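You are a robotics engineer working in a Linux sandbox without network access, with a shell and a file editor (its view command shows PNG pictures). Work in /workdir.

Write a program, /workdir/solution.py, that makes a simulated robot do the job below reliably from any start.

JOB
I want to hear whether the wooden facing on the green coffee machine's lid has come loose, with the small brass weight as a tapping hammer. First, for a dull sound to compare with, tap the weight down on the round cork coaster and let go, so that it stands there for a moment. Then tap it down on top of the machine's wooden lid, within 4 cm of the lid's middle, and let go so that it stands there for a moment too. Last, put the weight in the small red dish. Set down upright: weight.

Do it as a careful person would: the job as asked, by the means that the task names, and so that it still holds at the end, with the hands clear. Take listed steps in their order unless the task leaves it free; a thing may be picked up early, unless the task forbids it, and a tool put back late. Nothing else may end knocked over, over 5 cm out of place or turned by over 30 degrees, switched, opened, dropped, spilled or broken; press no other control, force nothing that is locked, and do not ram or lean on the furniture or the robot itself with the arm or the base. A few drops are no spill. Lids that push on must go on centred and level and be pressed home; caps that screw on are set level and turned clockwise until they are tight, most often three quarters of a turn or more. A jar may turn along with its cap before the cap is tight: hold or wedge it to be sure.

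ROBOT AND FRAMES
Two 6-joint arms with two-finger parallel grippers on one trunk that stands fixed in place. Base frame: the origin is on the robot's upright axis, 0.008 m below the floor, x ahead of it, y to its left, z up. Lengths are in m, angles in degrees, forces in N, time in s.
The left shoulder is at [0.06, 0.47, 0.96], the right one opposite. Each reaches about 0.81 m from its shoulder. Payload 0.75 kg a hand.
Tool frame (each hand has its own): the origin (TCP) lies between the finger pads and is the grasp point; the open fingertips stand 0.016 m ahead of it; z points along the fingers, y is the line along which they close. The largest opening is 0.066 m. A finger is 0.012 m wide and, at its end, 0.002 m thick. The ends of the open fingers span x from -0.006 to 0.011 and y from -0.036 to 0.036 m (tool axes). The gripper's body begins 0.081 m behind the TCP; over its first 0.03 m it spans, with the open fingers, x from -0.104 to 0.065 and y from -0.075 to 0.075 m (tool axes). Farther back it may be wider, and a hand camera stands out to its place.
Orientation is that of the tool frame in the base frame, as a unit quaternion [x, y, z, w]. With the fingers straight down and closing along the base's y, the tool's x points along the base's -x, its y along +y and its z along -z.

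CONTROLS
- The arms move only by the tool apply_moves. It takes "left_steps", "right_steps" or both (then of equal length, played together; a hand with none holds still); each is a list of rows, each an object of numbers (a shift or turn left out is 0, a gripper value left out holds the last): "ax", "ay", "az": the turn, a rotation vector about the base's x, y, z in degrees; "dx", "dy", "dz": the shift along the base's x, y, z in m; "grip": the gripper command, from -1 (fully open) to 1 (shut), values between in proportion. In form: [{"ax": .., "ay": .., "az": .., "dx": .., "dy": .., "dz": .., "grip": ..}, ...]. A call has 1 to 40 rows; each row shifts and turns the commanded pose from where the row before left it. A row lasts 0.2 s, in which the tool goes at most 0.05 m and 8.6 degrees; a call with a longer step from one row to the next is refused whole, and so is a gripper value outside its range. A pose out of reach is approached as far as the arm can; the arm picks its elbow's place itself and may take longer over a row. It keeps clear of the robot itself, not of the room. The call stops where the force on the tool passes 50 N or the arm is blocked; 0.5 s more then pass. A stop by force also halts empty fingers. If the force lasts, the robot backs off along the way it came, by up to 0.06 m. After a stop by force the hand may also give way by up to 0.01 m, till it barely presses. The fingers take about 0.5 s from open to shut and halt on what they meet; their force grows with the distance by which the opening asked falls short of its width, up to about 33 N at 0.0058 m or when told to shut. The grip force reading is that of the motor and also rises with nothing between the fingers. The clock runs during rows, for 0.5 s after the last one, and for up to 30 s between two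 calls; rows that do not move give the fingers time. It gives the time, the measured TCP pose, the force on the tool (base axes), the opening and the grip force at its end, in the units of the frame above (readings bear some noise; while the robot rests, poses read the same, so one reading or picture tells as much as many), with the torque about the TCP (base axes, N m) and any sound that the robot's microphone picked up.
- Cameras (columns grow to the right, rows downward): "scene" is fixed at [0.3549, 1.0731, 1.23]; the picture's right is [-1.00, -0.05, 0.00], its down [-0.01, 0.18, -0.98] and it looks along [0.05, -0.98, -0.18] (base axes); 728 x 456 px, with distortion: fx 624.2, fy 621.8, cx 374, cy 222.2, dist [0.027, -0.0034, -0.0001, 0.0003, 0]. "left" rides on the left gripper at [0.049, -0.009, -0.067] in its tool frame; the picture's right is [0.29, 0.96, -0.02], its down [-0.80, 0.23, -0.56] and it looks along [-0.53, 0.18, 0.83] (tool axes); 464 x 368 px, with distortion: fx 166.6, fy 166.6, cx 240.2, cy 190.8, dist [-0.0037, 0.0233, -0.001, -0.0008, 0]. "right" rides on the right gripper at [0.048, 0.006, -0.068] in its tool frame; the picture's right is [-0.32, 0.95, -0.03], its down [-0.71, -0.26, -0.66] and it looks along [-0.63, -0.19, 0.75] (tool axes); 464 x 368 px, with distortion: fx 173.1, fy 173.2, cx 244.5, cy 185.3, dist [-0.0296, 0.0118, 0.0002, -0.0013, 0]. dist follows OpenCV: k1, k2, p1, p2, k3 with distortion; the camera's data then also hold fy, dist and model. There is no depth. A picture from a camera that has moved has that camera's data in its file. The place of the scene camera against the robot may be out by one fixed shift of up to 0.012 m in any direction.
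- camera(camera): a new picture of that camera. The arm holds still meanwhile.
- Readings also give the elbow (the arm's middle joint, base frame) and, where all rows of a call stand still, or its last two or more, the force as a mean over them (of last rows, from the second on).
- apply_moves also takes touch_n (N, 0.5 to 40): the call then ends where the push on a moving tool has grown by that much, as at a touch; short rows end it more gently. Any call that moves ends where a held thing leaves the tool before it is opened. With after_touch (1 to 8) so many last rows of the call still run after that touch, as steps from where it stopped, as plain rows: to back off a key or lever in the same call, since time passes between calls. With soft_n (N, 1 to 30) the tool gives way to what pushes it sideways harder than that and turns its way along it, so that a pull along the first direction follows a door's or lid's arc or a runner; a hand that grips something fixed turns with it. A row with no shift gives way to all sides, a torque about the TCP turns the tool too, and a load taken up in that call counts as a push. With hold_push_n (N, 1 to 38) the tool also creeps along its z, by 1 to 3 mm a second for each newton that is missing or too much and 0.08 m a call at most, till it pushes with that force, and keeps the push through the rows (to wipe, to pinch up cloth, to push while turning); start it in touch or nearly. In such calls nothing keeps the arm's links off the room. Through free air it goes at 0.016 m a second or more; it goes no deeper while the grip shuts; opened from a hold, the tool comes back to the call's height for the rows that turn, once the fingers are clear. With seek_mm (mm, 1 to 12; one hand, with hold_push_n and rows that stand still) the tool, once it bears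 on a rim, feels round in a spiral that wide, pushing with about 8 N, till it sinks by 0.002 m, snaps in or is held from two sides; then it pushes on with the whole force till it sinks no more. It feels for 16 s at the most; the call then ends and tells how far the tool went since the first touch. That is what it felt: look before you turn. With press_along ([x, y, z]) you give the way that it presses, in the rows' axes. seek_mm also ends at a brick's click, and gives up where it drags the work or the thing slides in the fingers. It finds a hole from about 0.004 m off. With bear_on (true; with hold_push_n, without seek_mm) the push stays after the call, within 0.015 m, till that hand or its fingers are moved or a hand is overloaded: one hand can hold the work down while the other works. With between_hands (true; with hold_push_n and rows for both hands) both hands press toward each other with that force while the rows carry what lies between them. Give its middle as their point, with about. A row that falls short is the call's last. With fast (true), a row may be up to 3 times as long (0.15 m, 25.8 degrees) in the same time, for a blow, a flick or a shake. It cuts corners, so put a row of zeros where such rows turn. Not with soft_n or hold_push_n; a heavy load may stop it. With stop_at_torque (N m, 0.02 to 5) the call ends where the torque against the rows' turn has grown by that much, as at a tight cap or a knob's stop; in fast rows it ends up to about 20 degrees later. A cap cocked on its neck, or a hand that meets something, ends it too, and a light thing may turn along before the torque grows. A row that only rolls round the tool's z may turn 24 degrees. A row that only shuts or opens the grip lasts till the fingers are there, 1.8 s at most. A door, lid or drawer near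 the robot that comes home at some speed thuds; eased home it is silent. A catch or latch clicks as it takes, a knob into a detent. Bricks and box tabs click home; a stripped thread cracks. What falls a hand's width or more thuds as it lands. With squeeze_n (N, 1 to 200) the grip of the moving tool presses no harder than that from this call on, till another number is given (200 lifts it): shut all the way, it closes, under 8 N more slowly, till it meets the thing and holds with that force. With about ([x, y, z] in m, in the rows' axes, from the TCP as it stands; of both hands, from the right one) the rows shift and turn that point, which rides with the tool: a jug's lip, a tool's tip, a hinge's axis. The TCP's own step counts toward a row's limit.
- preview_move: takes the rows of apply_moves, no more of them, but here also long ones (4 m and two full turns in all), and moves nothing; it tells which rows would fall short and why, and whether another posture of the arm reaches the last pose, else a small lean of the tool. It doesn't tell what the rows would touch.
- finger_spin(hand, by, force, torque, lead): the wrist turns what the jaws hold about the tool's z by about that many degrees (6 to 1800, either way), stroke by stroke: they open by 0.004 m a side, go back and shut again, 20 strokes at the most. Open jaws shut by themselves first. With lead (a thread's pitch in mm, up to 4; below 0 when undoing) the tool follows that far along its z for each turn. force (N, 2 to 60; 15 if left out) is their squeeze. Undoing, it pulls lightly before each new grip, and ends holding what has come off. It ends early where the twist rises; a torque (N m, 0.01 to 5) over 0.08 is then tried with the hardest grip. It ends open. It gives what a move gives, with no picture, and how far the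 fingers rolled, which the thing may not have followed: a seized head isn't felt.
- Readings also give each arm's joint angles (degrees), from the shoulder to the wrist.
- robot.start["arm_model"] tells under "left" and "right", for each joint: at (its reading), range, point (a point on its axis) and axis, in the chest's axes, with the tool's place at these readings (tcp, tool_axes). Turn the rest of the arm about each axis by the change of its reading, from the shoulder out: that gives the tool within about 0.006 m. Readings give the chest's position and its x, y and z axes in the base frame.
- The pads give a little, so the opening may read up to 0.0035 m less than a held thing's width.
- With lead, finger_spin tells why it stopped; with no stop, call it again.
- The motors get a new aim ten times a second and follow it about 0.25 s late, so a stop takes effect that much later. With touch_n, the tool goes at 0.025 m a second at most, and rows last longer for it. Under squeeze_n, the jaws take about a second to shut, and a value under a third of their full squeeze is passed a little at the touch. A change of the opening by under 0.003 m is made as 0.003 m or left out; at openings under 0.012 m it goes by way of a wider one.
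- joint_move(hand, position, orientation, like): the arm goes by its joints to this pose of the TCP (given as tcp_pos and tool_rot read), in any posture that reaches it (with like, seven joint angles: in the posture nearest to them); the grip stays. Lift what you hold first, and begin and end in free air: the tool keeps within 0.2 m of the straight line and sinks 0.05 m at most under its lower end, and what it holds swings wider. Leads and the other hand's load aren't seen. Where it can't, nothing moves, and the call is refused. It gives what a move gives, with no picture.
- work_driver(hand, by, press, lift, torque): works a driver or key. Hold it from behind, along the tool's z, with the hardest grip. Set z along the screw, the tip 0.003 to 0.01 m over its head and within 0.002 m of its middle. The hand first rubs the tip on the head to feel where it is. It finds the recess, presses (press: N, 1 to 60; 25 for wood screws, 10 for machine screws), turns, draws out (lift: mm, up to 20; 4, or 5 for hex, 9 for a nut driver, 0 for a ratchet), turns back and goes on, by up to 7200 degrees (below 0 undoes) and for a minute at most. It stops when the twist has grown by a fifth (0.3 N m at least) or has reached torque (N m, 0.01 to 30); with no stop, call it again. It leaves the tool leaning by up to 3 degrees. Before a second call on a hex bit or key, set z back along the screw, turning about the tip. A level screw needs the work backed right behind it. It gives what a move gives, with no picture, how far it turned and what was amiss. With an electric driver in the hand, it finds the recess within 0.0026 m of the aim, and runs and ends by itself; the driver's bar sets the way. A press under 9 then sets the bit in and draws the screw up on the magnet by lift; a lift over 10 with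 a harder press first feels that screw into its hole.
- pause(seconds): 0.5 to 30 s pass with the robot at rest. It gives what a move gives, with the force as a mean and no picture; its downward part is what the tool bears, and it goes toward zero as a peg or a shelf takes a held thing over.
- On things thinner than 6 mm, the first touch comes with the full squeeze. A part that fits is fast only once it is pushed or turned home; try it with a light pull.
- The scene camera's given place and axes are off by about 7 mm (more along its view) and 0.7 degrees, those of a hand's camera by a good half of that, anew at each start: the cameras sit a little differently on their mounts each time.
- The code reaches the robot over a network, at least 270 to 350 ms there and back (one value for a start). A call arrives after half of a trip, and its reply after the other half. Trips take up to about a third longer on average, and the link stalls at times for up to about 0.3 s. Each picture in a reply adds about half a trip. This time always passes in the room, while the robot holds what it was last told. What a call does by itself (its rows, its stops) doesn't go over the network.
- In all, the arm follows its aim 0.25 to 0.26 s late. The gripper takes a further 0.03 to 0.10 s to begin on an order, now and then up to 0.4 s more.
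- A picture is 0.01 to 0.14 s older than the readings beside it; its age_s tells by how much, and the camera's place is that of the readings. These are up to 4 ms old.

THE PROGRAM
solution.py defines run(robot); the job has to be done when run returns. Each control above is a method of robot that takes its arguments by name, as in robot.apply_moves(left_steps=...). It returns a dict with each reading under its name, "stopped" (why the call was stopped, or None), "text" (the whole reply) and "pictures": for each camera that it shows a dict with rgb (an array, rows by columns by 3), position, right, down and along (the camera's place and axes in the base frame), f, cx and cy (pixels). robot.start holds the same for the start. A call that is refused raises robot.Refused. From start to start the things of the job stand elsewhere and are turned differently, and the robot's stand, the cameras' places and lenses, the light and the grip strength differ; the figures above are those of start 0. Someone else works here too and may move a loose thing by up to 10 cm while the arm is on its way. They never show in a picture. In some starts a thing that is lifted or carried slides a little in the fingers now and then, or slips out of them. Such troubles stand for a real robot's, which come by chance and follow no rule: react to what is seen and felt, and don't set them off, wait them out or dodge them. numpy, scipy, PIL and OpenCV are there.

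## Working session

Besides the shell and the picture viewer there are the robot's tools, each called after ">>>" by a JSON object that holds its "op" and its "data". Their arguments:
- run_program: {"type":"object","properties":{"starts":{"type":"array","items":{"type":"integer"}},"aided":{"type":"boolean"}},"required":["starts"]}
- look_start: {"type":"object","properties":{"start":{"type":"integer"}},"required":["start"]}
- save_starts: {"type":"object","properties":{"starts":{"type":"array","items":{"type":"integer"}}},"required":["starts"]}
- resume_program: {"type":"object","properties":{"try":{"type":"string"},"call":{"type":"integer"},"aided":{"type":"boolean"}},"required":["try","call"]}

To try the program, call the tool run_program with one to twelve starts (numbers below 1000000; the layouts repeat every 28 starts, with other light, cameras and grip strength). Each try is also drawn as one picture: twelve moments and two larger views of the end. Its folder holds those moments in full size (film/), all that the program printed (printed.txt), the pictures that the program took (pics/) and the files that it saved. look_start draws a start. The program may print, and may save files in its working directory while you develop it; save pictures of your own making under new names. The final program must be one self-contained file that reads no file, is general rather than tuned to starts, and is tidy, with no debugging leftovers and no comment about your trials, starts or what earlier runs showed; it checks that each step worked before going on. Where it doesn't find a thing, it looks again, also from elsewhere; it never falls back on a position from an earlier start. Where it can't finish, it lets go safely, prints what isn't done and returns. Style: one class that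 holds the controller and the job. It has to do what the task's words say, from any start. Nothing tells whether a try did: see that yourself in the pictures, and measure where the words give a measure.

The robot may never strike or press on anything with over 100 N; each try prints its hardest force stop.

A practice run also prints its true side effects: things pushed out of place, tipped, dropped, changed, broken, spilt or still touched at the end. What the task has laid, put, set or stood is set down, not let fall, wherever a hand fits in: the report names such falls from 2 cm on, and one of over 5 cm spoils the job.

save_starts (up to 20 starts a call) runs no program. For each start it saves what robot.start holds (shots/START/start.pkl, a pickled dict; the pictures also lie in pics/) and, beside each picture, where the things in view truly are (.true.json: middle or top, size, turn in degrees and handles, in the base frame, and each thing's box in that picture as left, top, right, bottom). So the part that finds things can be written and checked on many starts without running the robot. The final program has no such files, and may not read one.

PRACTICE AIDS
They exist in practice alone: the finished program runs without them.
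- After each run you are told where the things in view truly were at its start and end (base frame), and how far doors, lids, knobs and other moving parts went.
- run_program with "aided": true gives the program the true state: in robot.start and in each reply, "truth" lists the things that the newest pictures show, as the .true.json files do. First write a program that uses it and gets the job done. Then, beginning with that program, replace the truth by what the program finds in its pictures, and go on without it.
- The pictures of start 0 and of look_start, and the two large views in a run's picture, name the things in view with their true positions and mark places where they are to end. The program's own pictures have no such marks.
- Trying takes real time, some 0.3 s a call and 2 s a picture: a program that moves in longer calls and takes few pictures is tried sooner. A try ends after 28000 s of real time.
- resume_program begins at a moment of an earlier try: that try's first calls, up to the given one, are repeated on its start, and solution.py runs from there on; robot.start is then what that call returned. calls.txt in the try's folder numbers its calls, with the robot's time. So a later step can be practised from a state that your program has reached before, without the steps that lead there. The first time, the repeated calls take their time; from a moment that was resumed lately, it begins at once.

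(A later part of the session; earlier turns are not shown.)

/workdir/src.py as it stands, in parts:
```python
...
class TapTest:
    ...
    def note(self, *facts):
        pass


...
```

```bash
cd /workdir && sed -n 520,800p src.py
```

```text
    def coverage(self, view, free, image, points):
        """The image's mean over those of the points that show, and their share."""
        pixels = self.project(view, points)
        shown = sample(free, pixels) > 0.99
        return (sample(image, pixels) * shown).sum(-1) / np.maximum(shown.sum(-1), 1), shown.mean(-1)

    def candidates(self, name):
        """Poses that a thing may have, and what it would rest on."""
        pose = self.thing(name)
        if name in self.known:
            span = np.arange(-0.132, 0.133, 0.004 if name == "lid" else 0.003)
            places = pose[:2] + grid(span, span)
        else:
            places = grid(np.arange(0.16, 0.8, 0.005), np.arange(-0.42, 0.46, 0.005))
        poses = np.c_[places, np.tile(pose[2:], (len(places), 1))]
        if name != "weight":
            return poses, np.full(len(poses), "counter")
        coaster, dish, lid = (self.local(other, poses[:, :3])[:, :2] for other in THINGS[:3])
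        on = {"coaster": np.hypot(*coaster.T) < 0.040, "dish": np.hypot(*dish.T) < 0.022,
              "lid": box_distance(lid, (-0.13, -0.035), (0.07, 0.035)) < 0,
              "tray": box_distance(lid, (0.0, -0.045), (0.085, 0.045)) < 0}
        on["counter"] = ~on["coaster"] & ~on["lid"] & ~on["tray"] & (np.hypot(*dish.T) > 0.040)
        supports = np.repeat(list(on), [chosen.sum() for chosen in on.values()])
        poses = np.vstack([poses[chosen] for chosen in on.values()])
        for support in on:
            poses[supports == support, 2] = self.seat(support)[2]
        return poses, supports

    def search(self, view, free, name):
        """The pose at which the thing's colour best fills its shape and ends at its edge."""
        likeness, height = self.likeness(name, *view.tints), SHAPES[name][0][:, 2].max()
        if name == "weight":
            inner = rings(0.006, 0.012, 0.018, count=6)
        elif name == "lid":
            inner = grid(np.linspace(-0.058, 0.04, 6), [-0.02, 0, 0.02], [height])
            outer = np.vstack([grid(np.linspace(-0.06, 0.04, 6), [-0.044, 0.044], [height]),
                               grid([-0.078, 0.094], [-0.02, 0, 0.02], [height]), grid([0.07], [-0.03, 0.03], [height])])
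        else:
            radius = SHAPES[name][0][:, 0].max()
            inner = np.vstack([rings(0.82 * radius, height, count=16), rings(0.4 * radius, height, count=6)])
            outer = rings(1.25 * radius, height, count=20)
        poses, supports = self.candidates(name)
        likely = self.coverage(view, free, likeness, self.placed(poses, inner[::3] * [0.6, 0.6, 1]))[0] > 0.2
        poses, supports, last = poses[likely], supports[likely], self.thing(name)
        if not len(poses):
            return SimpleNamespace(score=0.0)
        if name == "lid":
            yaws = last[3] + np.arange(-8, 9, 4) * DEG if name in self.known else np.arange(124, 237, 8) * DEG
            poses, supports = np.repeat(poses, len(yaws), 0), np.repeat(supports, len(yaws))
            poses[:, 3] = np.resize(yaws, len(poses))
        if name == "weight":
            middle = self.placed(poses, [0, 0, 0.015])
            sight = unit(middle - view.position)
            across, halo = unit(np.cross(sight, view.axes[:, 1])), rings(0.022, 0, count=14)
            around = middle + halo[:, :1] * across + halo[:, 1:2] * np.cross(sight, across)
        else:
            around = self.placed(poses, outer)
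        filled, shown = self.coverage(view, free, likeness, self.placed(poses, inner))
        spilt, shown_around = self.coverage(view, free, likeness, around)
        score = (filled - spilt) * (np.minimum(shown, shown_around) > (0.6 if name == "weight" else 0.35))
        if name == "weight":
            score *= np.where(supports == "counter", ramp(self.coverage(view, free, view.bare, around)[0], 0.05, 0.25), 1)
        if name in self.known:
            score -= 0.08 * ramp(np.linalg.norm(poses[:, :3] - last[:3], axis=1), 0, 0.03)
        elif name == "lid":
            casing = np.vstack([grid([-0.085, -0.12], [-0.02, 0.02], [0.227]), grid([-0.04, 0.04], [0], [0.15, 0.17])])
            green = self.coverage(view, free, self.likeness("machine", *view.tints), self.placed(poses, casing))[0]
            score *= ramp(green, 0.1, 0.4)
        best = score.argmax()
        self.note("search", name, score[best])
        return SimpleNamespace(pose=poses[best], support=str(supports[best]), form=name, score=score[best])

    def tell_form(self, view, found):
        """Whether the weight stands or lies, and which way: near and open views vote by its silhouette."""
        forms = ["weight's top" if found.support == "dish" else "weight"] + ["lying weight"] * len(KNOB_YAWS)
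        poses = np.tile(found.pose, (len(forms), 1))
        poses[:, 3] = np.r_[0, KNOB_YAWS]
        probe = self.project(view, self.placed(poses[0], [[0, 0, 0.014], [0.001, 0, 0.014], [0, 0.001, 0.014]]))
        slope = (probe[1:] - probe[0]).T / 0.001
        half, slip = (int(min(size * np.linalg.norm(slope, 2), 90)) + 2 for size in (0.022, 0.008))
        _, shown = self.coverage(view, view.free, view.free, self.placed(found.pose, rings(0.018, 0.002, 0.025)))
        if half > 20 and shown == 1:
            brass = np.float32(self.likeness("weight", *view.tints) * view.free)
            patch = cv2.getRectSubPix(brass, (2 * (half + slip) + 1,) * 2, probe[0].tolist())
            for k, (form, pose) in enumerate(zip(forms, poses)):
                mask = np.ones((8 * half + 4,) * 2, np.float32)
                for part in SHAPES[form]:
                    self.blot(mask, 4 * (self.project(view, self.placed(pose, part * GLEAM)) - probe[0] + half) + 1.5, 0)
                mask = cv2.resize(1 - mask, None, fx=0.25, fy=0.25, interpolation=cv2.INTER_AREA)
                _, match, _, corner = cv2.minMaxLoc(cv2.matchTemplate(patch, mask, cv2.TM_CCOEFF_NORMED))
                pose[:2] += np.linalg.lstsq(slope, np.subtract(corner, slip), rcond=0.2)[0]
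                self.votes[k] -= np.log(1.01 - match)
            self.note("form")
        found.form, found.pose = forms[self.votes.argmax()], poses[self.votes.argmax()]

    def outline(self, view, form, pose, state):
        """Points of the thing's shape on its silhouette, their pixels and outward normals."""
        camera = self.camera_pose(view, state)
        drawn = [np.float32(self.project(view, self.placed(pose, part), camera)) for part in SHAPES[form]]
        orders = [cv2.convexHull(pixels, returnPoints=False)[:, 0] for pixels in drawn]
        found = []
        for k, (part, pixels, order) in enumerate(zip(SHAPES[form], drawn, orders)):
            loop = np.r_[order, order[0]]
            run = np.r_[0, np.cumsum(np.linalg.norm(np.diff(pixels[loop], axis=0), axis=1))]
            marks = np.linspace(0, run[-1], 12 if k else 36, endpoint=False)
            points, ahead = (np.stack([np.interp(marks + d, run, c) for c in part[loop].T], -1) for d in (0, run[-1] / 500))
            here, there = (self.project(view, self.placed(pose, p), camera) for p in (points, ahead))
            for row in zip(points, here, unit(there - here)[:, ::-1] * [1, -1]):
                if all(cv2.pointPolygonTest(drawn[j][orders[j]], row[1].tolist(), True) < -2
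                       for j in range(len(drawn)) if j != k):
                    found.append(row)
        return [np.array(column) for column in zip(*found)]

    def edges(self, view, free, form, pose, state, reach):
        """Where the thing's colour ends along each normal of its outline, up to reach metres off."""
        points, pixels, normals = self.outline(view, form, pose, state)
        depth = (self.placed(pose, points) - view.position) @ view.axes[:, 2]
        span = np.clip(reach * view.focal[0] / np.maximum(depth, 0.03), 3.5, 16)
        track = pixels[:, None] + (span[:, None] * np.linspace(-1, 1, 41))[..., None] * normals[:, None]
        colours = sample(view.colour, track)
        mix = {"coaster": (1, 1), "dish": (1, 0), "lid": (1.5, 0.3)}.get(form, (-0.5, 1))

        def tint(colour):
            return np.stack(tints(colour), -1) @ mix

        inner, outer = np.median(colours[:, :10], 1), np.median(colours[:, -10:], 1)
        contrast = tint(inner) - tint(outer)
        excess = np.clip((tint(colours) - tint((inner + outer) / 2)[:, None]) / np.maximum(contrast, 0.05)[:, None], -0.3, 0.3)
        last = np.cumsum(excess, 1).argmax(1)
        good = (contrast > 0.15) & (last > 4) & (last < 35) & (sample(free, track).min(1) > 0.99)
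        rows = np.flatnonzero(good)
        return points[rows], (track[rows, last[rows]] + track[rows, last[rows] + 1]) / 2, normals[rows]

    def sight(self, view, name):
        """Look for one thing in a picture and fuse its outline; True where it was seen."""
        free, slots = view.free.copy(), self.at[name]
        if name != "weight" and "weight" in self.known:
            self.blot(free, self.project(view, self.placed(self.thing("weight"), np.vstack(SHAPES[self.form]))), 2)
        found, (needed, convincing) = self.search(view, free, name), SCORES[name]
        if found.score < needed:
            return False
        unchanged = name in self.known
        if name == "weight":
            self.tell_form(view, found)
            unchanged = unchanged and (found.support, found.form) == (self.support, self.form)
        if unchanged:
            found.pose[3] = self.thing(name)[3] + wrap(found.pose[3] - self.thing(name)[3])
        own = [view.camera] + ([view.camera + " joints", view.camera + " sag", "slack"] if view.camera in HANDS else [])
        index = np.concatenate([self.at[key] for key in own + [name, "edge"]])
        self.forget(self.at["edge"], 0, 0.5)
        before = self.state.copy(), self.cov.copy()
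        for moved in [False] * unchanged + [True] * bool(found.score > convincing):
            if moved:
                self.forget(slots[[0, 1, 3]], found.pose[[0, 1, 3]], [0.1, 0.1, 0.3])
                if name == "weight":
                    self.rest_weight(found.support)
            state = self.state.copy()
            state[slots] = found.pose
            for reach in (0.008, 0.004):
                points, pixels, normals = self.edges(view, free, found.form, state[slots], state, reach)
                if len(points) < (17 if moved and name == "lid" else 12):
                    break

                def misfit(x):
                    drawn = self.project(view, self.placed(x[slots], points), self.camera_pose(view, x))
                    return ((drawn - pixels) * normals).sum(1) + x[self.at["edge"]]

                state, cov, surprise, left = self.fuse(misfit, index, state)
            else:
                self.note("fit", name, view, pixels, moved, surprise, left, state)
                if surprise < 20 and np.median(np.abs(left)) < 1.2:
                    self.state, self.cov = state, cov
                    self.known.add(name)
                    if name == "weight":
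                        self.support, self.form = found.support, found.form
                    return True
        self.state, self.cov = before
        return False

    def study(self, view, names=THINGS):
        """Fuse what a picture shows of these things; gives the names of those seen."""
        self.forget(self.at["slack"], 0, [0.0005] * 3 + [0.15 * DEG] * 3)
        if view.camera in HANDS:
            index = self.at[view.camera + " joints"]
            self.cov[index, index] += DRIFT ** 2
        self.prepare(view)
        self.note("view", view)
        carrying = any(arm.held is not None for arm in self.arms.values())
        skipped = {"weight": carrying, "lid": view.camera not in HANDS}
        seen = {name for name in names if not skipped.get(name) and self.sight(view, name)}
        self.note("studied", view, seen)
        return seen

    def look(self, camera):
        return self.study(self.snap(camera))

    def overlook(self, hand, place, lean):
        """Take a picture from this place (y counts toward the hand's own side)."""
        self.give_room(hand)
        side = np.sign(self.arms[hand].points[1, 1])
        self.travel(hand, self.solve(hand, np.multiply(place, [1, side, 1]), Stance(lean * DEG)))
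        self.reply = self.robot.pause(seconds=0.5)
        return self.snap(hand)

    def survey(self):
        """Calibrate both hand cameras and find the things."""
        first = {camera: self.make_view(camera, picture) for camera, picture in self.robot.start["pictures"].items()}
        self.study(first["scene"])
        for hand in HANDS[::-1]:
            views = [self.overlook(hand, (0.27, 0.16, 1.16), 5)]
            self.set_jaws(hand, NARROW)
            views.append(self.snap(hand))
            self.set_jaws(hand, OPEN)
            views.append(self.overlook(hand, (0.39, 0.12, 1.20), 32))
            self.calibrate(hand, views + [first[hand]])
            self.overviews += views[::2]
        self.known = set().union(*[self.study(view, ("coaster", "dish", "weight")) for view in self.overviews])
        for view in sorted(self.overviews, key=lambda view: -self.search(view, view.free, "lid").score):
            self.study(view, ["lid"])
        for name in THINGS:
            self.find(name)

    def find(self, name):
        """Look for a thing from one place after another, unless it is known where it is."""
        hands = sorted(HANDS, key=lambda hand: (self.arms[hand].held is None, self.arms[hand].parked))
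        if name not in self.known:
            self.look(hands[0])
        for hand in hands:
            for place, lean in LOOKOUTS:
                if name not in self.known:
                    self.study(self.overlook(hand, place, lean))
        if name not in self.known and name not in self.look("scene"):
            raise Unfinished(f"the {name} is not to be seen")

    def inspect(self):
        """Look at the weight from two sides: from one, it may seem to stand though it lies."""
        foot = self.thing("weight")[:3]
        hand = min(HANDS, key=lambda hand: np.linalg.norm(foot - self.arms[hand].points[1]) + 0.1 * self.arms[hand].parked)
        self.give_room(hand)
        for side in (-0.07, 0.07):
            place = foot + turn(UP * self.bearing(hand, foot)) @ [-0.01, side, 0.055]
            for joints in (self.solve(hand, place, Stance(lean * DEG)) for lean in (25, 10, 45)):
                if self.room(hand, joints) > 0.015 and self.travel(hand, joints):
                    self.look(hand)
                    break
        self.fallen = False

    # ------------------------------------------------------------------ planning

    def slant(self, hand, place, stance):
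        """The way in to a place, for each metre of height."""
        heading = self.bearing(hand, place) + stance.twist
        return UP - np.tan(stance.lean / 2) * np.array([np.cos(heading), np.sin(heading), 0])

    def finger_room(self, hand, foot, stance, opening):
        """How far the fingertips keep from things beside the weight."""
        return self.clearance(foot + 0.02 * UP + (FINGERTIPS[opening] - PINCH) @ self.tool_axes(hand, foot, stance).T)

    def awkwardness(self, hand, foot, stance, support):
        """What speaks against holding the weight there in this stance: stretch and tight room."""
        axes = self.tool_axes(hand, foot, stance)
        tcp = foot + PINCH_HEIGHT * UP - axes @ PINCH
        wrist = tcp - WRIST * axes[:, 2]
        stretch = np.linalg.norm(wrist - self.arms[hand].points[1])
        if stretch > REACH or (support == "dish" and abs(stance.lean) > 27 * DEG):
            return np.inf
        way = np.linspace(0, HOVER, 3)[:, None] * self.slant(hand, foot, stance)
        roll, bend, spin = np.abs([self.posture(hand, wrist + up, axes, stance.twist)[3:] for up in way[::2]]).T / DEG
        if max(roll) > 100 or max(spin) > 160 or max(bend) > 120 or (stance.twist and min(bend) < 22):
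            return np.inf
        swept = tcp + HAND @ axes.T + way[:, None]
        room, leeway = self.clearance(swept), self.leeway(swept)
        if room < 0.003 or leeway < -0.06:
            return np.inf
        cramped = support != "dish" and self.finger_room(hand, foot, stance, NARROW) < 0.003
        shortfalls = np.maximum([stretch - 0.585, 0.03 - room, 2 * (0.015 - leeway)], 0) / 0.008
        return (shortfalls @ shortfalls + 20 * cramped + ((abs(stance.lean) / DEG - 22) / 20) ** 2
                + (stance.lean < 0) + bool(stance.twist) * (6 + abs(stance.twist)))

    def grips(self, hand, foot, support, form, twists=(0,)):
        """Ways to take the weight there, each with the lean at which it is then set down.
```

```bash
cd /workdir && sed -n 800,1070p src.py; cat devtail.py
```

```text
        """Ways to take the weight there, each with the lean at which it is then set down.

        A lying weight is tilted till it falls back on its foot; where no hand can take it so, it
        is first carried as it lies to a place nearer to a shoulder.
        """
        lying = form == "lying weight"
        options = [(Stance(lean, twist * DEG), lean, 80 * lying) for lean in np.arange(0, 57, 2) * DEG for twist in twists]
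        for side, lean in grid([1, -1], np.arange(16, 51, 4) * DEG) if lying else ():
            twist = wrap(self.thing("weight")[3] - self.bearing(hand, foot) + np.pi * (side > 0))
            upright = side * (lean - np.pi / 2)
            last = np.clip(upright, *LEANS)
            options.append((Stance(side * lean, twist * (abs(twist) > 12 * DEG)), last, ((upright - last) / (6 * DEG)) ** 2))
        for stance, upright, extra in options:
            cost = self.awkwardness(hand, foot, stance, support) + 0.3 * self.arms[hand].parked + extra
            if np.isfinite(cost) and not any(
                    hand == other and np.linalg.norm(foot - place) < 0.02 and np.allclose(stance, tried, atol=7 * DEG)
                    for other, place, tried in self.blocked):
                yield Grip(cost, hand, stance, upright)

    def best_grip(self, grips, seat, support):
        """The grip that serves best for setting the weight down there, with its whole cost."""
        extra = {(hand, lean): self.awkwardness(hand, seat, Stance(lean), support)
                 for hand, lean in {(grip.hand, grip.upright) for grip in grips}}
        return min((grip._replace(cost=grip.cost + extra[grip.hand, grip.upright]) for grip in grips),
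                   default=Grip(np.inf, None, None, None))

    def bare_spots(self):
        for spot in grid(np.arange(0.28, 0.47, 0.035), np.arange(-0.21, 0.22, 0.035), [self.thing("counter")[2]]):
            points = spot + np.vstack([rings(radius, 0, count=12) for radius in (0.015, 0.035, 0.055)])
            bare = np.any([sample(view.bare * view.free, self.project(view, points)) > 0.99 for view in self.overviews], 0)
            if bare.mean() > 0.97 and min(np.linalg.norm(self.local(name, spot)) for name in ("coaster", "dish")) > 0.08:
                yield spot

    def plan(self, grips, target):
        """Which of these grips to use, and where to go with it: to the target, or first to the counter."""
        seat, goal = self.seat(target), target
        grip = self.best_grip(grips, seat, target)
        dangling = any(arm.held is not None and arm.held.by_knob for arm in self.arms.values())
        if dangling or self.form == "lying weight":
            grip = grip._replace(cost=np.inf)
        for spot in self.bare_spots() if grip.cost > 12 else ():
            first = self.best_grip(grips, spot, "counter")
            if first.cost + 6 < grip.cost:
                far = self.form == "lying weight" and 40 * np.linalg.norm(spot - self.arms[first.hand].points[1])
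                onward = [other for hand in HANDS for other in self.grips(hand, spot, "counter", "weight")]
                cost = first.cost + 6 + far + self.best_grip(onward, seat, target).cost
                if cost < grip.cost:
                    grip, goal = first._replace(cost=cost), "counter"
                    self.forget(self.at["counter"][:2], spot[:2], 0.001)
        if not np.isfinite(grip.cost):
            raise NoWay(f"no hand can take the weight to the {target}")
        self.note("plan", goal, grip)
        return grip, goal

    # ------------------------------------------------------------------ the job

    def carrier(self):
        """The hand that holds the weight; one that has lost it is opened."""
        for hand, arm in self.arms.items():
            if arm.held is not None and not self.feel_weight(hand):
                print("The weight slipped out of the fingers.")
                arm.held, self.fallen = None, True
                self.expect_standing("counter", 0.2)
                self.withdraw(hand, 0.03)
                self.set_jaws(hand, OPEN)
        return next((hand for hand, arm in self.arms.items() if arm.held is not None), None)

    def feel_weight(self, hand):
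        """Whether the hand still holds the weight; one that has slid down to its knob hangs lower."""
        held, width = self.arms[hand].held, self.reply[hand + "_width"]
        if width < 0.016 and not held.by_knob:
            held.by_knob = True
            held.foot -= 0.02 * held.axes[:, 2]
        return width > 0.002

    def approach(self, hand, name, where, stance, point, heights):
        """Come down over a thing, looking at each height; False where it is lost or has changed."""
        form = self.form
        for height in heights:
            place = where()
            joints = self.solve(hand, place + height * self.slant(hand, place, stance), stance, point)
            if not (self.travel(hand, joints) if height == HOVER else self.drive(hand, joints, 0.015)):
                return False
            if self.arms[hand].held is not None and not self.feel_weight(hand):
                return False
            if name not in self.look(hand) | {"counter"} and name not in self.look(hand):
                if name == "weight" or height > 0.04:
                    self.known.discard(name)
                    return False
            if np.linalg.norm(where() - place) > max(0.008, height / 4) or self.form != form:
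                return False
        return True

    def withdraw(self, hand, height):
        """Back off upward, the way the hand came in."""
        tcp, axes, _ = self.true_forward(hand, self.joints(hand))
        place = tcp + axes @ PINCH
        twist = wrap(np.arctan2(-axes[0, 1], axes[1, 1]) - self.bearing(hand, place))
        stance = Stance(np.arctan2(-axes[2, 0], -axes[2, 2]), twist * (abs(twist) > 11 * DEG))
        self.drive(hand, self.solve(hand, place + height * self.slant(hand, place, stance), stance), 0.015)

    def pick(self, grip):
        """Take the weight by its body; False where that did not work."""
        _, hand, stance, upright = grip
        lying = upright != stance.lean

        def where():
            return self.thing("weight")[:3] + PINCH_HEIGHT * UP

        def miss():
            return np.linalg.norm(where() - self.tool_point(hand, PINCH))

        self.give_room(hand)
        if not self.approach(hand, "weight", where, stance, PINCH, (HOVER, 0.05, 0.03)):
            return False
        if self.finger_room(hand, self.thing("weight")[:3], stance, OPEN) < 0.006:
            self.set_jaws(hand, NARROW)
        if not self.approach(hand, "weight", where, stance, PINCH, (0.012,)):
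            return False
        for k, height in enumerate((0.004, 0.001, 0, 0, 0, 0, 0, 0)):
            if not self.drive(hand, self.solve(hand, where() + height * UP, stance)):
                return False
            self.note("pinch", hand, where() - self.tool_point(hand, PINCH))
            if miss() > 0.008 + 3 * height:
                self.bumps += 1
                return False
            if miss() < 0.002 + 0.0003 * k:
                if "weight" not in self.look(hand) or miss() > 0.012:
                    return False
                if miss() < 0.003 + 0.0003 * k:
                    break
        else:
            return False
        if not 0.017 < self.set_jaws(hand, 0, squeeze_n=200) < 0.028:
            self.set_jaws(hand, NARROW)
            return False
        tcp, axes, _ = self.true_forward(hand, self.joints(hand))
        pose = self.thing("weight")
        foot, top = self.placed(pose, [[-0.010, 0, 0.0113], [0.010, 0, 0.0113]] if lying else [[0, 0, 0], UP])
        up = unit((top - foot) @ axes * [1, 0, 1])
        self.arms[hand].held = SimpleNamespace(foot=(foot - tcp) @ axes * [1, 0, 1], stance=Stance(upright),
                                               axes=np.c_[np.cross([0, 1, 0], up), [0, 1, 0], up], by_knob=False)
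        self.known.discard("weight")
        return True

    def touch_down(self, hand, name):
        """Lower the weight in small steps till it comes no lower, then take the push off."""
        arm, seat = self.arms[hand], self.seat(name)
        heights, leads = [], []
        for _ in range(30):
            heights.append(self.tool_point(hand, arm.held.foot)[2] - seat[2])
            leads.append(arm.aim - self.joints(hand))
            self.note("down", hand, self.tool_point(hand, arm.held.foot) - seat)
            if heights[-1] < -0.015 or not self.feel_weight(hand):
                break
            count = 3 if heights[-1] < 0.005 else 6
            if len(heights) > count and heights[-1 - count] - heights[-1] < 0.002:
                excess = leads[-1] - leads[-1 - count]
                play, arm.play = arm.play, -np.sign(excess) * PLAY
                eased = self.drive(hand, self.joints(hand) - excess)
                arm.play = play
                return eased and heights[-1] < 0.017
            height = heights[-1] - 0.003
            place = seat + height * UP + max(height - 0.006, 0) * (self.slant(hand, seat, arm.held.stance) - UP)
            if not self.drive(hand, self.solve(hand, place, arm.held.stance, arm.held.foot)):
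                break
        return False

    def set_down(self, hand, name):
        """Stand the held weight on a thing, let go and see that it stays there."""
        arm = self.arms[hand]
        held = arm.held
        if not (self.approach(hand, name, lambda: self.seat(name), held.stance, held.foot, (HOVER, 0.05, 0.022))
                and self.touch_down(hand, name)):
            self.withdraw(hand, 0.04)
            return False
        self.forget(self.at["weight"][:2], self.tool_point(hand, held.foot)[:2], 0.003)
        self.rest_weight(name)
        self.known.add("weight")
        self.fallen = self.form == "lying weight"
        self.expect_standing(name, 0.2 if self.fallen else 1.0)
        rest = self.support, self.form
        self.set_jaws(hand, NARROW)
        arm.held = None
        self.withdraw(hand, 0.06)
        self.set_jaws(hand, OPEN)
        self.reply = self.robot.pause(seconds=1.5)
        if "weight" not in self.look(hand):
            self.known.discard("weight")
            self.find("weight")
        offset = np.linalg.norm(self.thing("weight")[:3] - self.seat(name))
        return (self.support, self.form) == rest and offset < SEAT_RADIUS

    def fetch(self, target):
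        """Try once to take the weight up, with a grip that leads to the target."""
        self.find("weight")
        if self.fallen:
            self.inspect()
        foot, bumps = self.thing("weight")[:3], self.bumps
        grips = [grip for hand in HANDS for grip in self.grips(hand, foot, self.support, self.form, range(-90, 91, 30))]
        grip, _ = self.plan(grips, target)
        if self.pick(grip):
            self.withdraw(grip.hand, 0.07)
            return
        if self.bumps > bumps:
            self.blocked.append((grip.hand, foot, grip.stance))
        self.withdraw(grip.hand, 0.04)
        self.set_jaws(grip.hand, OPEN)

    def deliver(self, hand, target):
        """Try once to set the held weight down; True where it then stands on the target."""
        _, goal = self.plan([Grip(0, hand, None, self.arms[hand].held.stance.lean)], target)
        return self.set_down(hand, goal) and goal == target

    def bring(self, target):
        """Take the weight from wherever it is and stand it on the target."""
        self.bumps, doubts = 0, 0
        for _ in range(24):
            hand = self.carrier()
            if self.bumps > 5:
                raise Unfinished("something is in the arm's way")
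            try:
                if target not in self.known:
                    self.find(target)
                elif hand is None:
                    self.fetch(target)
                elif self.deliver(hand, target):
                    return
            except NoWay:
                doubts += 1
                if doubts > 2:
                    raise
                self.known -= {target, "weight"}
                self.fallen = hand is None
        raise Unfinished(f"the weight did not get to the {target}")

    def let_go(self):
        """Put the weight, if it is still held, on the nearest bare spot of the counter."""
        hand = self.carrier()
        if hand:
            stance = self.arms[hand].held.stance
            for spot in sorted(self.bare_spots(), key=lambda spot: self.awkwardness(hand, spot, stance, "counter"))[:3]:
                if self.carrier():
                    self.forget(self.at["counter"][:2], spot[:2], 0.001)
                    self.set_down(hand, "counter")

    def run(self):
        steps = ["coaster", "lid", "dish"]
        try:
            self.survey()
            while steps:
                self.bring(steps[0])
                print(f"Set down and let go: {steps.pop(0)}.")
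        except (Unfinished, self.robot.Refused) as trouble:
            print(f"Not done: {', '.join(steps)} ({trouble}).")
        try:
            self.let_go()
            for hand in HANDS:
                self.park(hand)
        except (Unfinished, self.robot.Refused) as trouble:
            print(f"The hands are not parked ({trouble}).")

    def note(self, *facts):
        pass


def run(robot):
    TapTest(robot).run()

# ======================= development wrapper =======================
import pickle, traceback
np.set_printoptions(precision=1, suppress=True, linewidth=200)
TRUE = {"weight": "hundred gram weight", "coaster": "cork coaster", "dish": "garlic dish", "lid": "capsule lid"}
class Tap:
    def __init__(s, robot):
        s.r = robot; s.start = robot.start; s.Refused = robot.Refused; s.log = [("start", {}, robot.start)]; s.truth = {}; s.eat(robot.start)
    def eat(s, r):
        s.truth.update({t["name"]: t for t in r.get("truth", [])})
    def __getattr__(s, name):
        def call(**k):
            r = getattr(s.r, name)(**k); s.log.append((name, k, r)); s.eat(r)
            ex = [l for l in r["text"].split("\n") if not l.startswith(("left_", "right_", "time_s", "chest", "taken", "stops so far", "left joints allow", "right joints allow"))]
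            if ex: OUT.append(f"#{len(s.log)-1} {name} t={r.get('time_s')} !! {ex}")
            return r
        return call
OUT = []
class Dev(TapTest):
    drawn = []
    snaps = {}
    def study(s, view, names=THINGS):
        import copy
        s.snaps[len(s.snaps)] = dict(k=view.k, camera=view.camera, state=s.state.copy(), cov=np.array(s.cov), known=set(s.known), support=s.support, form=s.form, white=dict(s.white), held={h: a.held and SimpleNamespace(**{k: tuple(v) if k == "stance" else copy.deepcopy(v) for k, v in vars(a.held).items()}) for h, a in s.arms.items()})
        return TapTest.study(s, view, names)
    def make_view(s, camera, picture):
        v = TapTest.make_view(s, camera, picture); v.k = len(s.robot.log) - 1; return v
    def say(s, *a): OUT.append(f"#{len(s.robot.log)-1} " + " ".join(str(x) for x in a))
    def err(s, name):
        t = s.robot.truth.get(TRUE[name]); p = s.thing(name)
        if not t: return (p[:3] * 1e3).round(0)
        return (p[:3] + [0, 0, .229 * p[4]] - t["centre"] if name == "lid" else p[:3] - np.r_[t["centre"][:2], t["foot_top_z"][0]]) * 1e3
    def note(s, what, *f):
        w = s.robot.truth.get(TRUE["weight"]); wt = w and (w["centre"], w["foot_top_z"][0], w["tilt"], *([w.get("yaw")] if w["tilt"] > 30 else [])) or ""
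        if what == "view":
            s.im = cv2.resize(np.uint8(np.clip(f[0].rgb[..., ::-1] * (0.75 + 0.25 * f[0].free[..., None]), 0, 255)), None, fx=2, fy=2); s.line = []
        elif what == "search": s.line += [f"{f[0][0]}:{f[1]:.2f}"] * bool(f[1] > .14)
        elif what == "fit":
            name, view, pixels, moved, surprise, left, state = f
            s.line.append(f"({'M' if moved else ''}n{len(left)} s{surprise:.0f} r{np.median(np.abs(left)):.1f} e{state[s.at['edge']][0]:.1f})")
            for p in pixels: cv2.circle(s.im, tuple(int(v) for v in p * 2 + 1), 1, (255, 0, 255) if name == "weight" else (255, 255, 0), -1)
        elif what == "studied":
            h = f[0].camera; hs = ""
            if h in HANDS and s.arms[h].held is not None and w:
                t, R, _ = s.true_forward(h, s.joints(h)); H = s.arms[h].held
                hs = f"held{((np.array(w['centre']) - t) @ R - H.foot - .0155 * H.axes[:, 2]) @ H.axes * 1e3} tilt{w['tilt']} w{s.reply[h + '_width']}"
            s.say(h, " ".join(s.line), hs, "|", " ".join(f"{n[0]}{s.err(n)}" for n in sorted(f[1])))
            cv2.putText(s.im, f"#{f[0].k} {f[0].camera} {sorted(f[1])}", (5, 25), 0, .9, (0, 255, 255), 2)
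            s.drawn.append((f[0].k, s.im))
        elif what in ("down", "pinch"): s.say(what, f[1] * 1e3, "F", s.reply[f[0] + "_wrist_force"], s.reply[f[0] + "_width"], wt)
        elif what == "form": s.line.append("<%+.2f %d>" % (s.votes[0] - s.votes[1:].max(), 10 * s.votes[1:].argmax()))
        elif what == "plan": s.say("PLAN", f[0], f[1].hand, "cost %.1f" % f[1].cost, np.r_[f[1].stance or [], f[1].upright] / DEG, s.support, s.form, s.seat(f[0]) * 1e3, "t", s.reply["time_s"], "k %.3f" % s.thing("weight")[4], wt)
        else: s.say(what, *f, wt)
def run(robot):
    tap = Tap(robot); OUT.clear(); Dev.drawn = []; Dev.snaps = {}
    try: Dev(tap).run()
    except Exception: OUT.append(traceback.format_exc()); print(OUT[-1][-600:])
    if "replay" in robot.start: return
    open("notes.txt", "w").write("\n".join(OUT) + "\n"); pickle.dump(tap.log, open("log.pkl", "wb"))
    pickle.dump([(k, cv2.imencode(".jpg", im)[1]) for k, im in Dev.drawn], open("drawn.pkl", "wb"))
    pickle.dump(Dev.snaps, open("snaps.pkl", "wb"))
```

```bash
cd /workdir && cat > build.py <<'EOF'
import re
text = open("src.py").read()
text = text.replace("\n    def note(self, *facts):\n        pass\n", "")
text = re.sub(r"^ *self\.note\(.*\)\n", "", text, flags=re.M)
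assert "note" not in text
compile(text, "solution.py", "exec")
open("solution.py", "w").write(text)
EOF
python3 build.py && tail -12 solution.py && wc -l solution.py && (python3 -m pyflakes solution.py 2>&1 | head); awk 'length>130' solution.py | wc -l; cp src.py src_v3.py
```

```text
        except (Unfinished, self.robot.Refused) as trouble:
            print(f"Not done: {', '.join(steps)} ({trouble}).")
        try:
            self.let_go()
            for hand in HANDS:
                self.park(hand)
        except (Unfinished, self.robot.Refused) as trouble:
            print(f"The hands are not parked ({trouble}).")


def run(robot):
    TapTest(robot).run()
1056 solution.py
python3.13: No module named pyflakes
1
```

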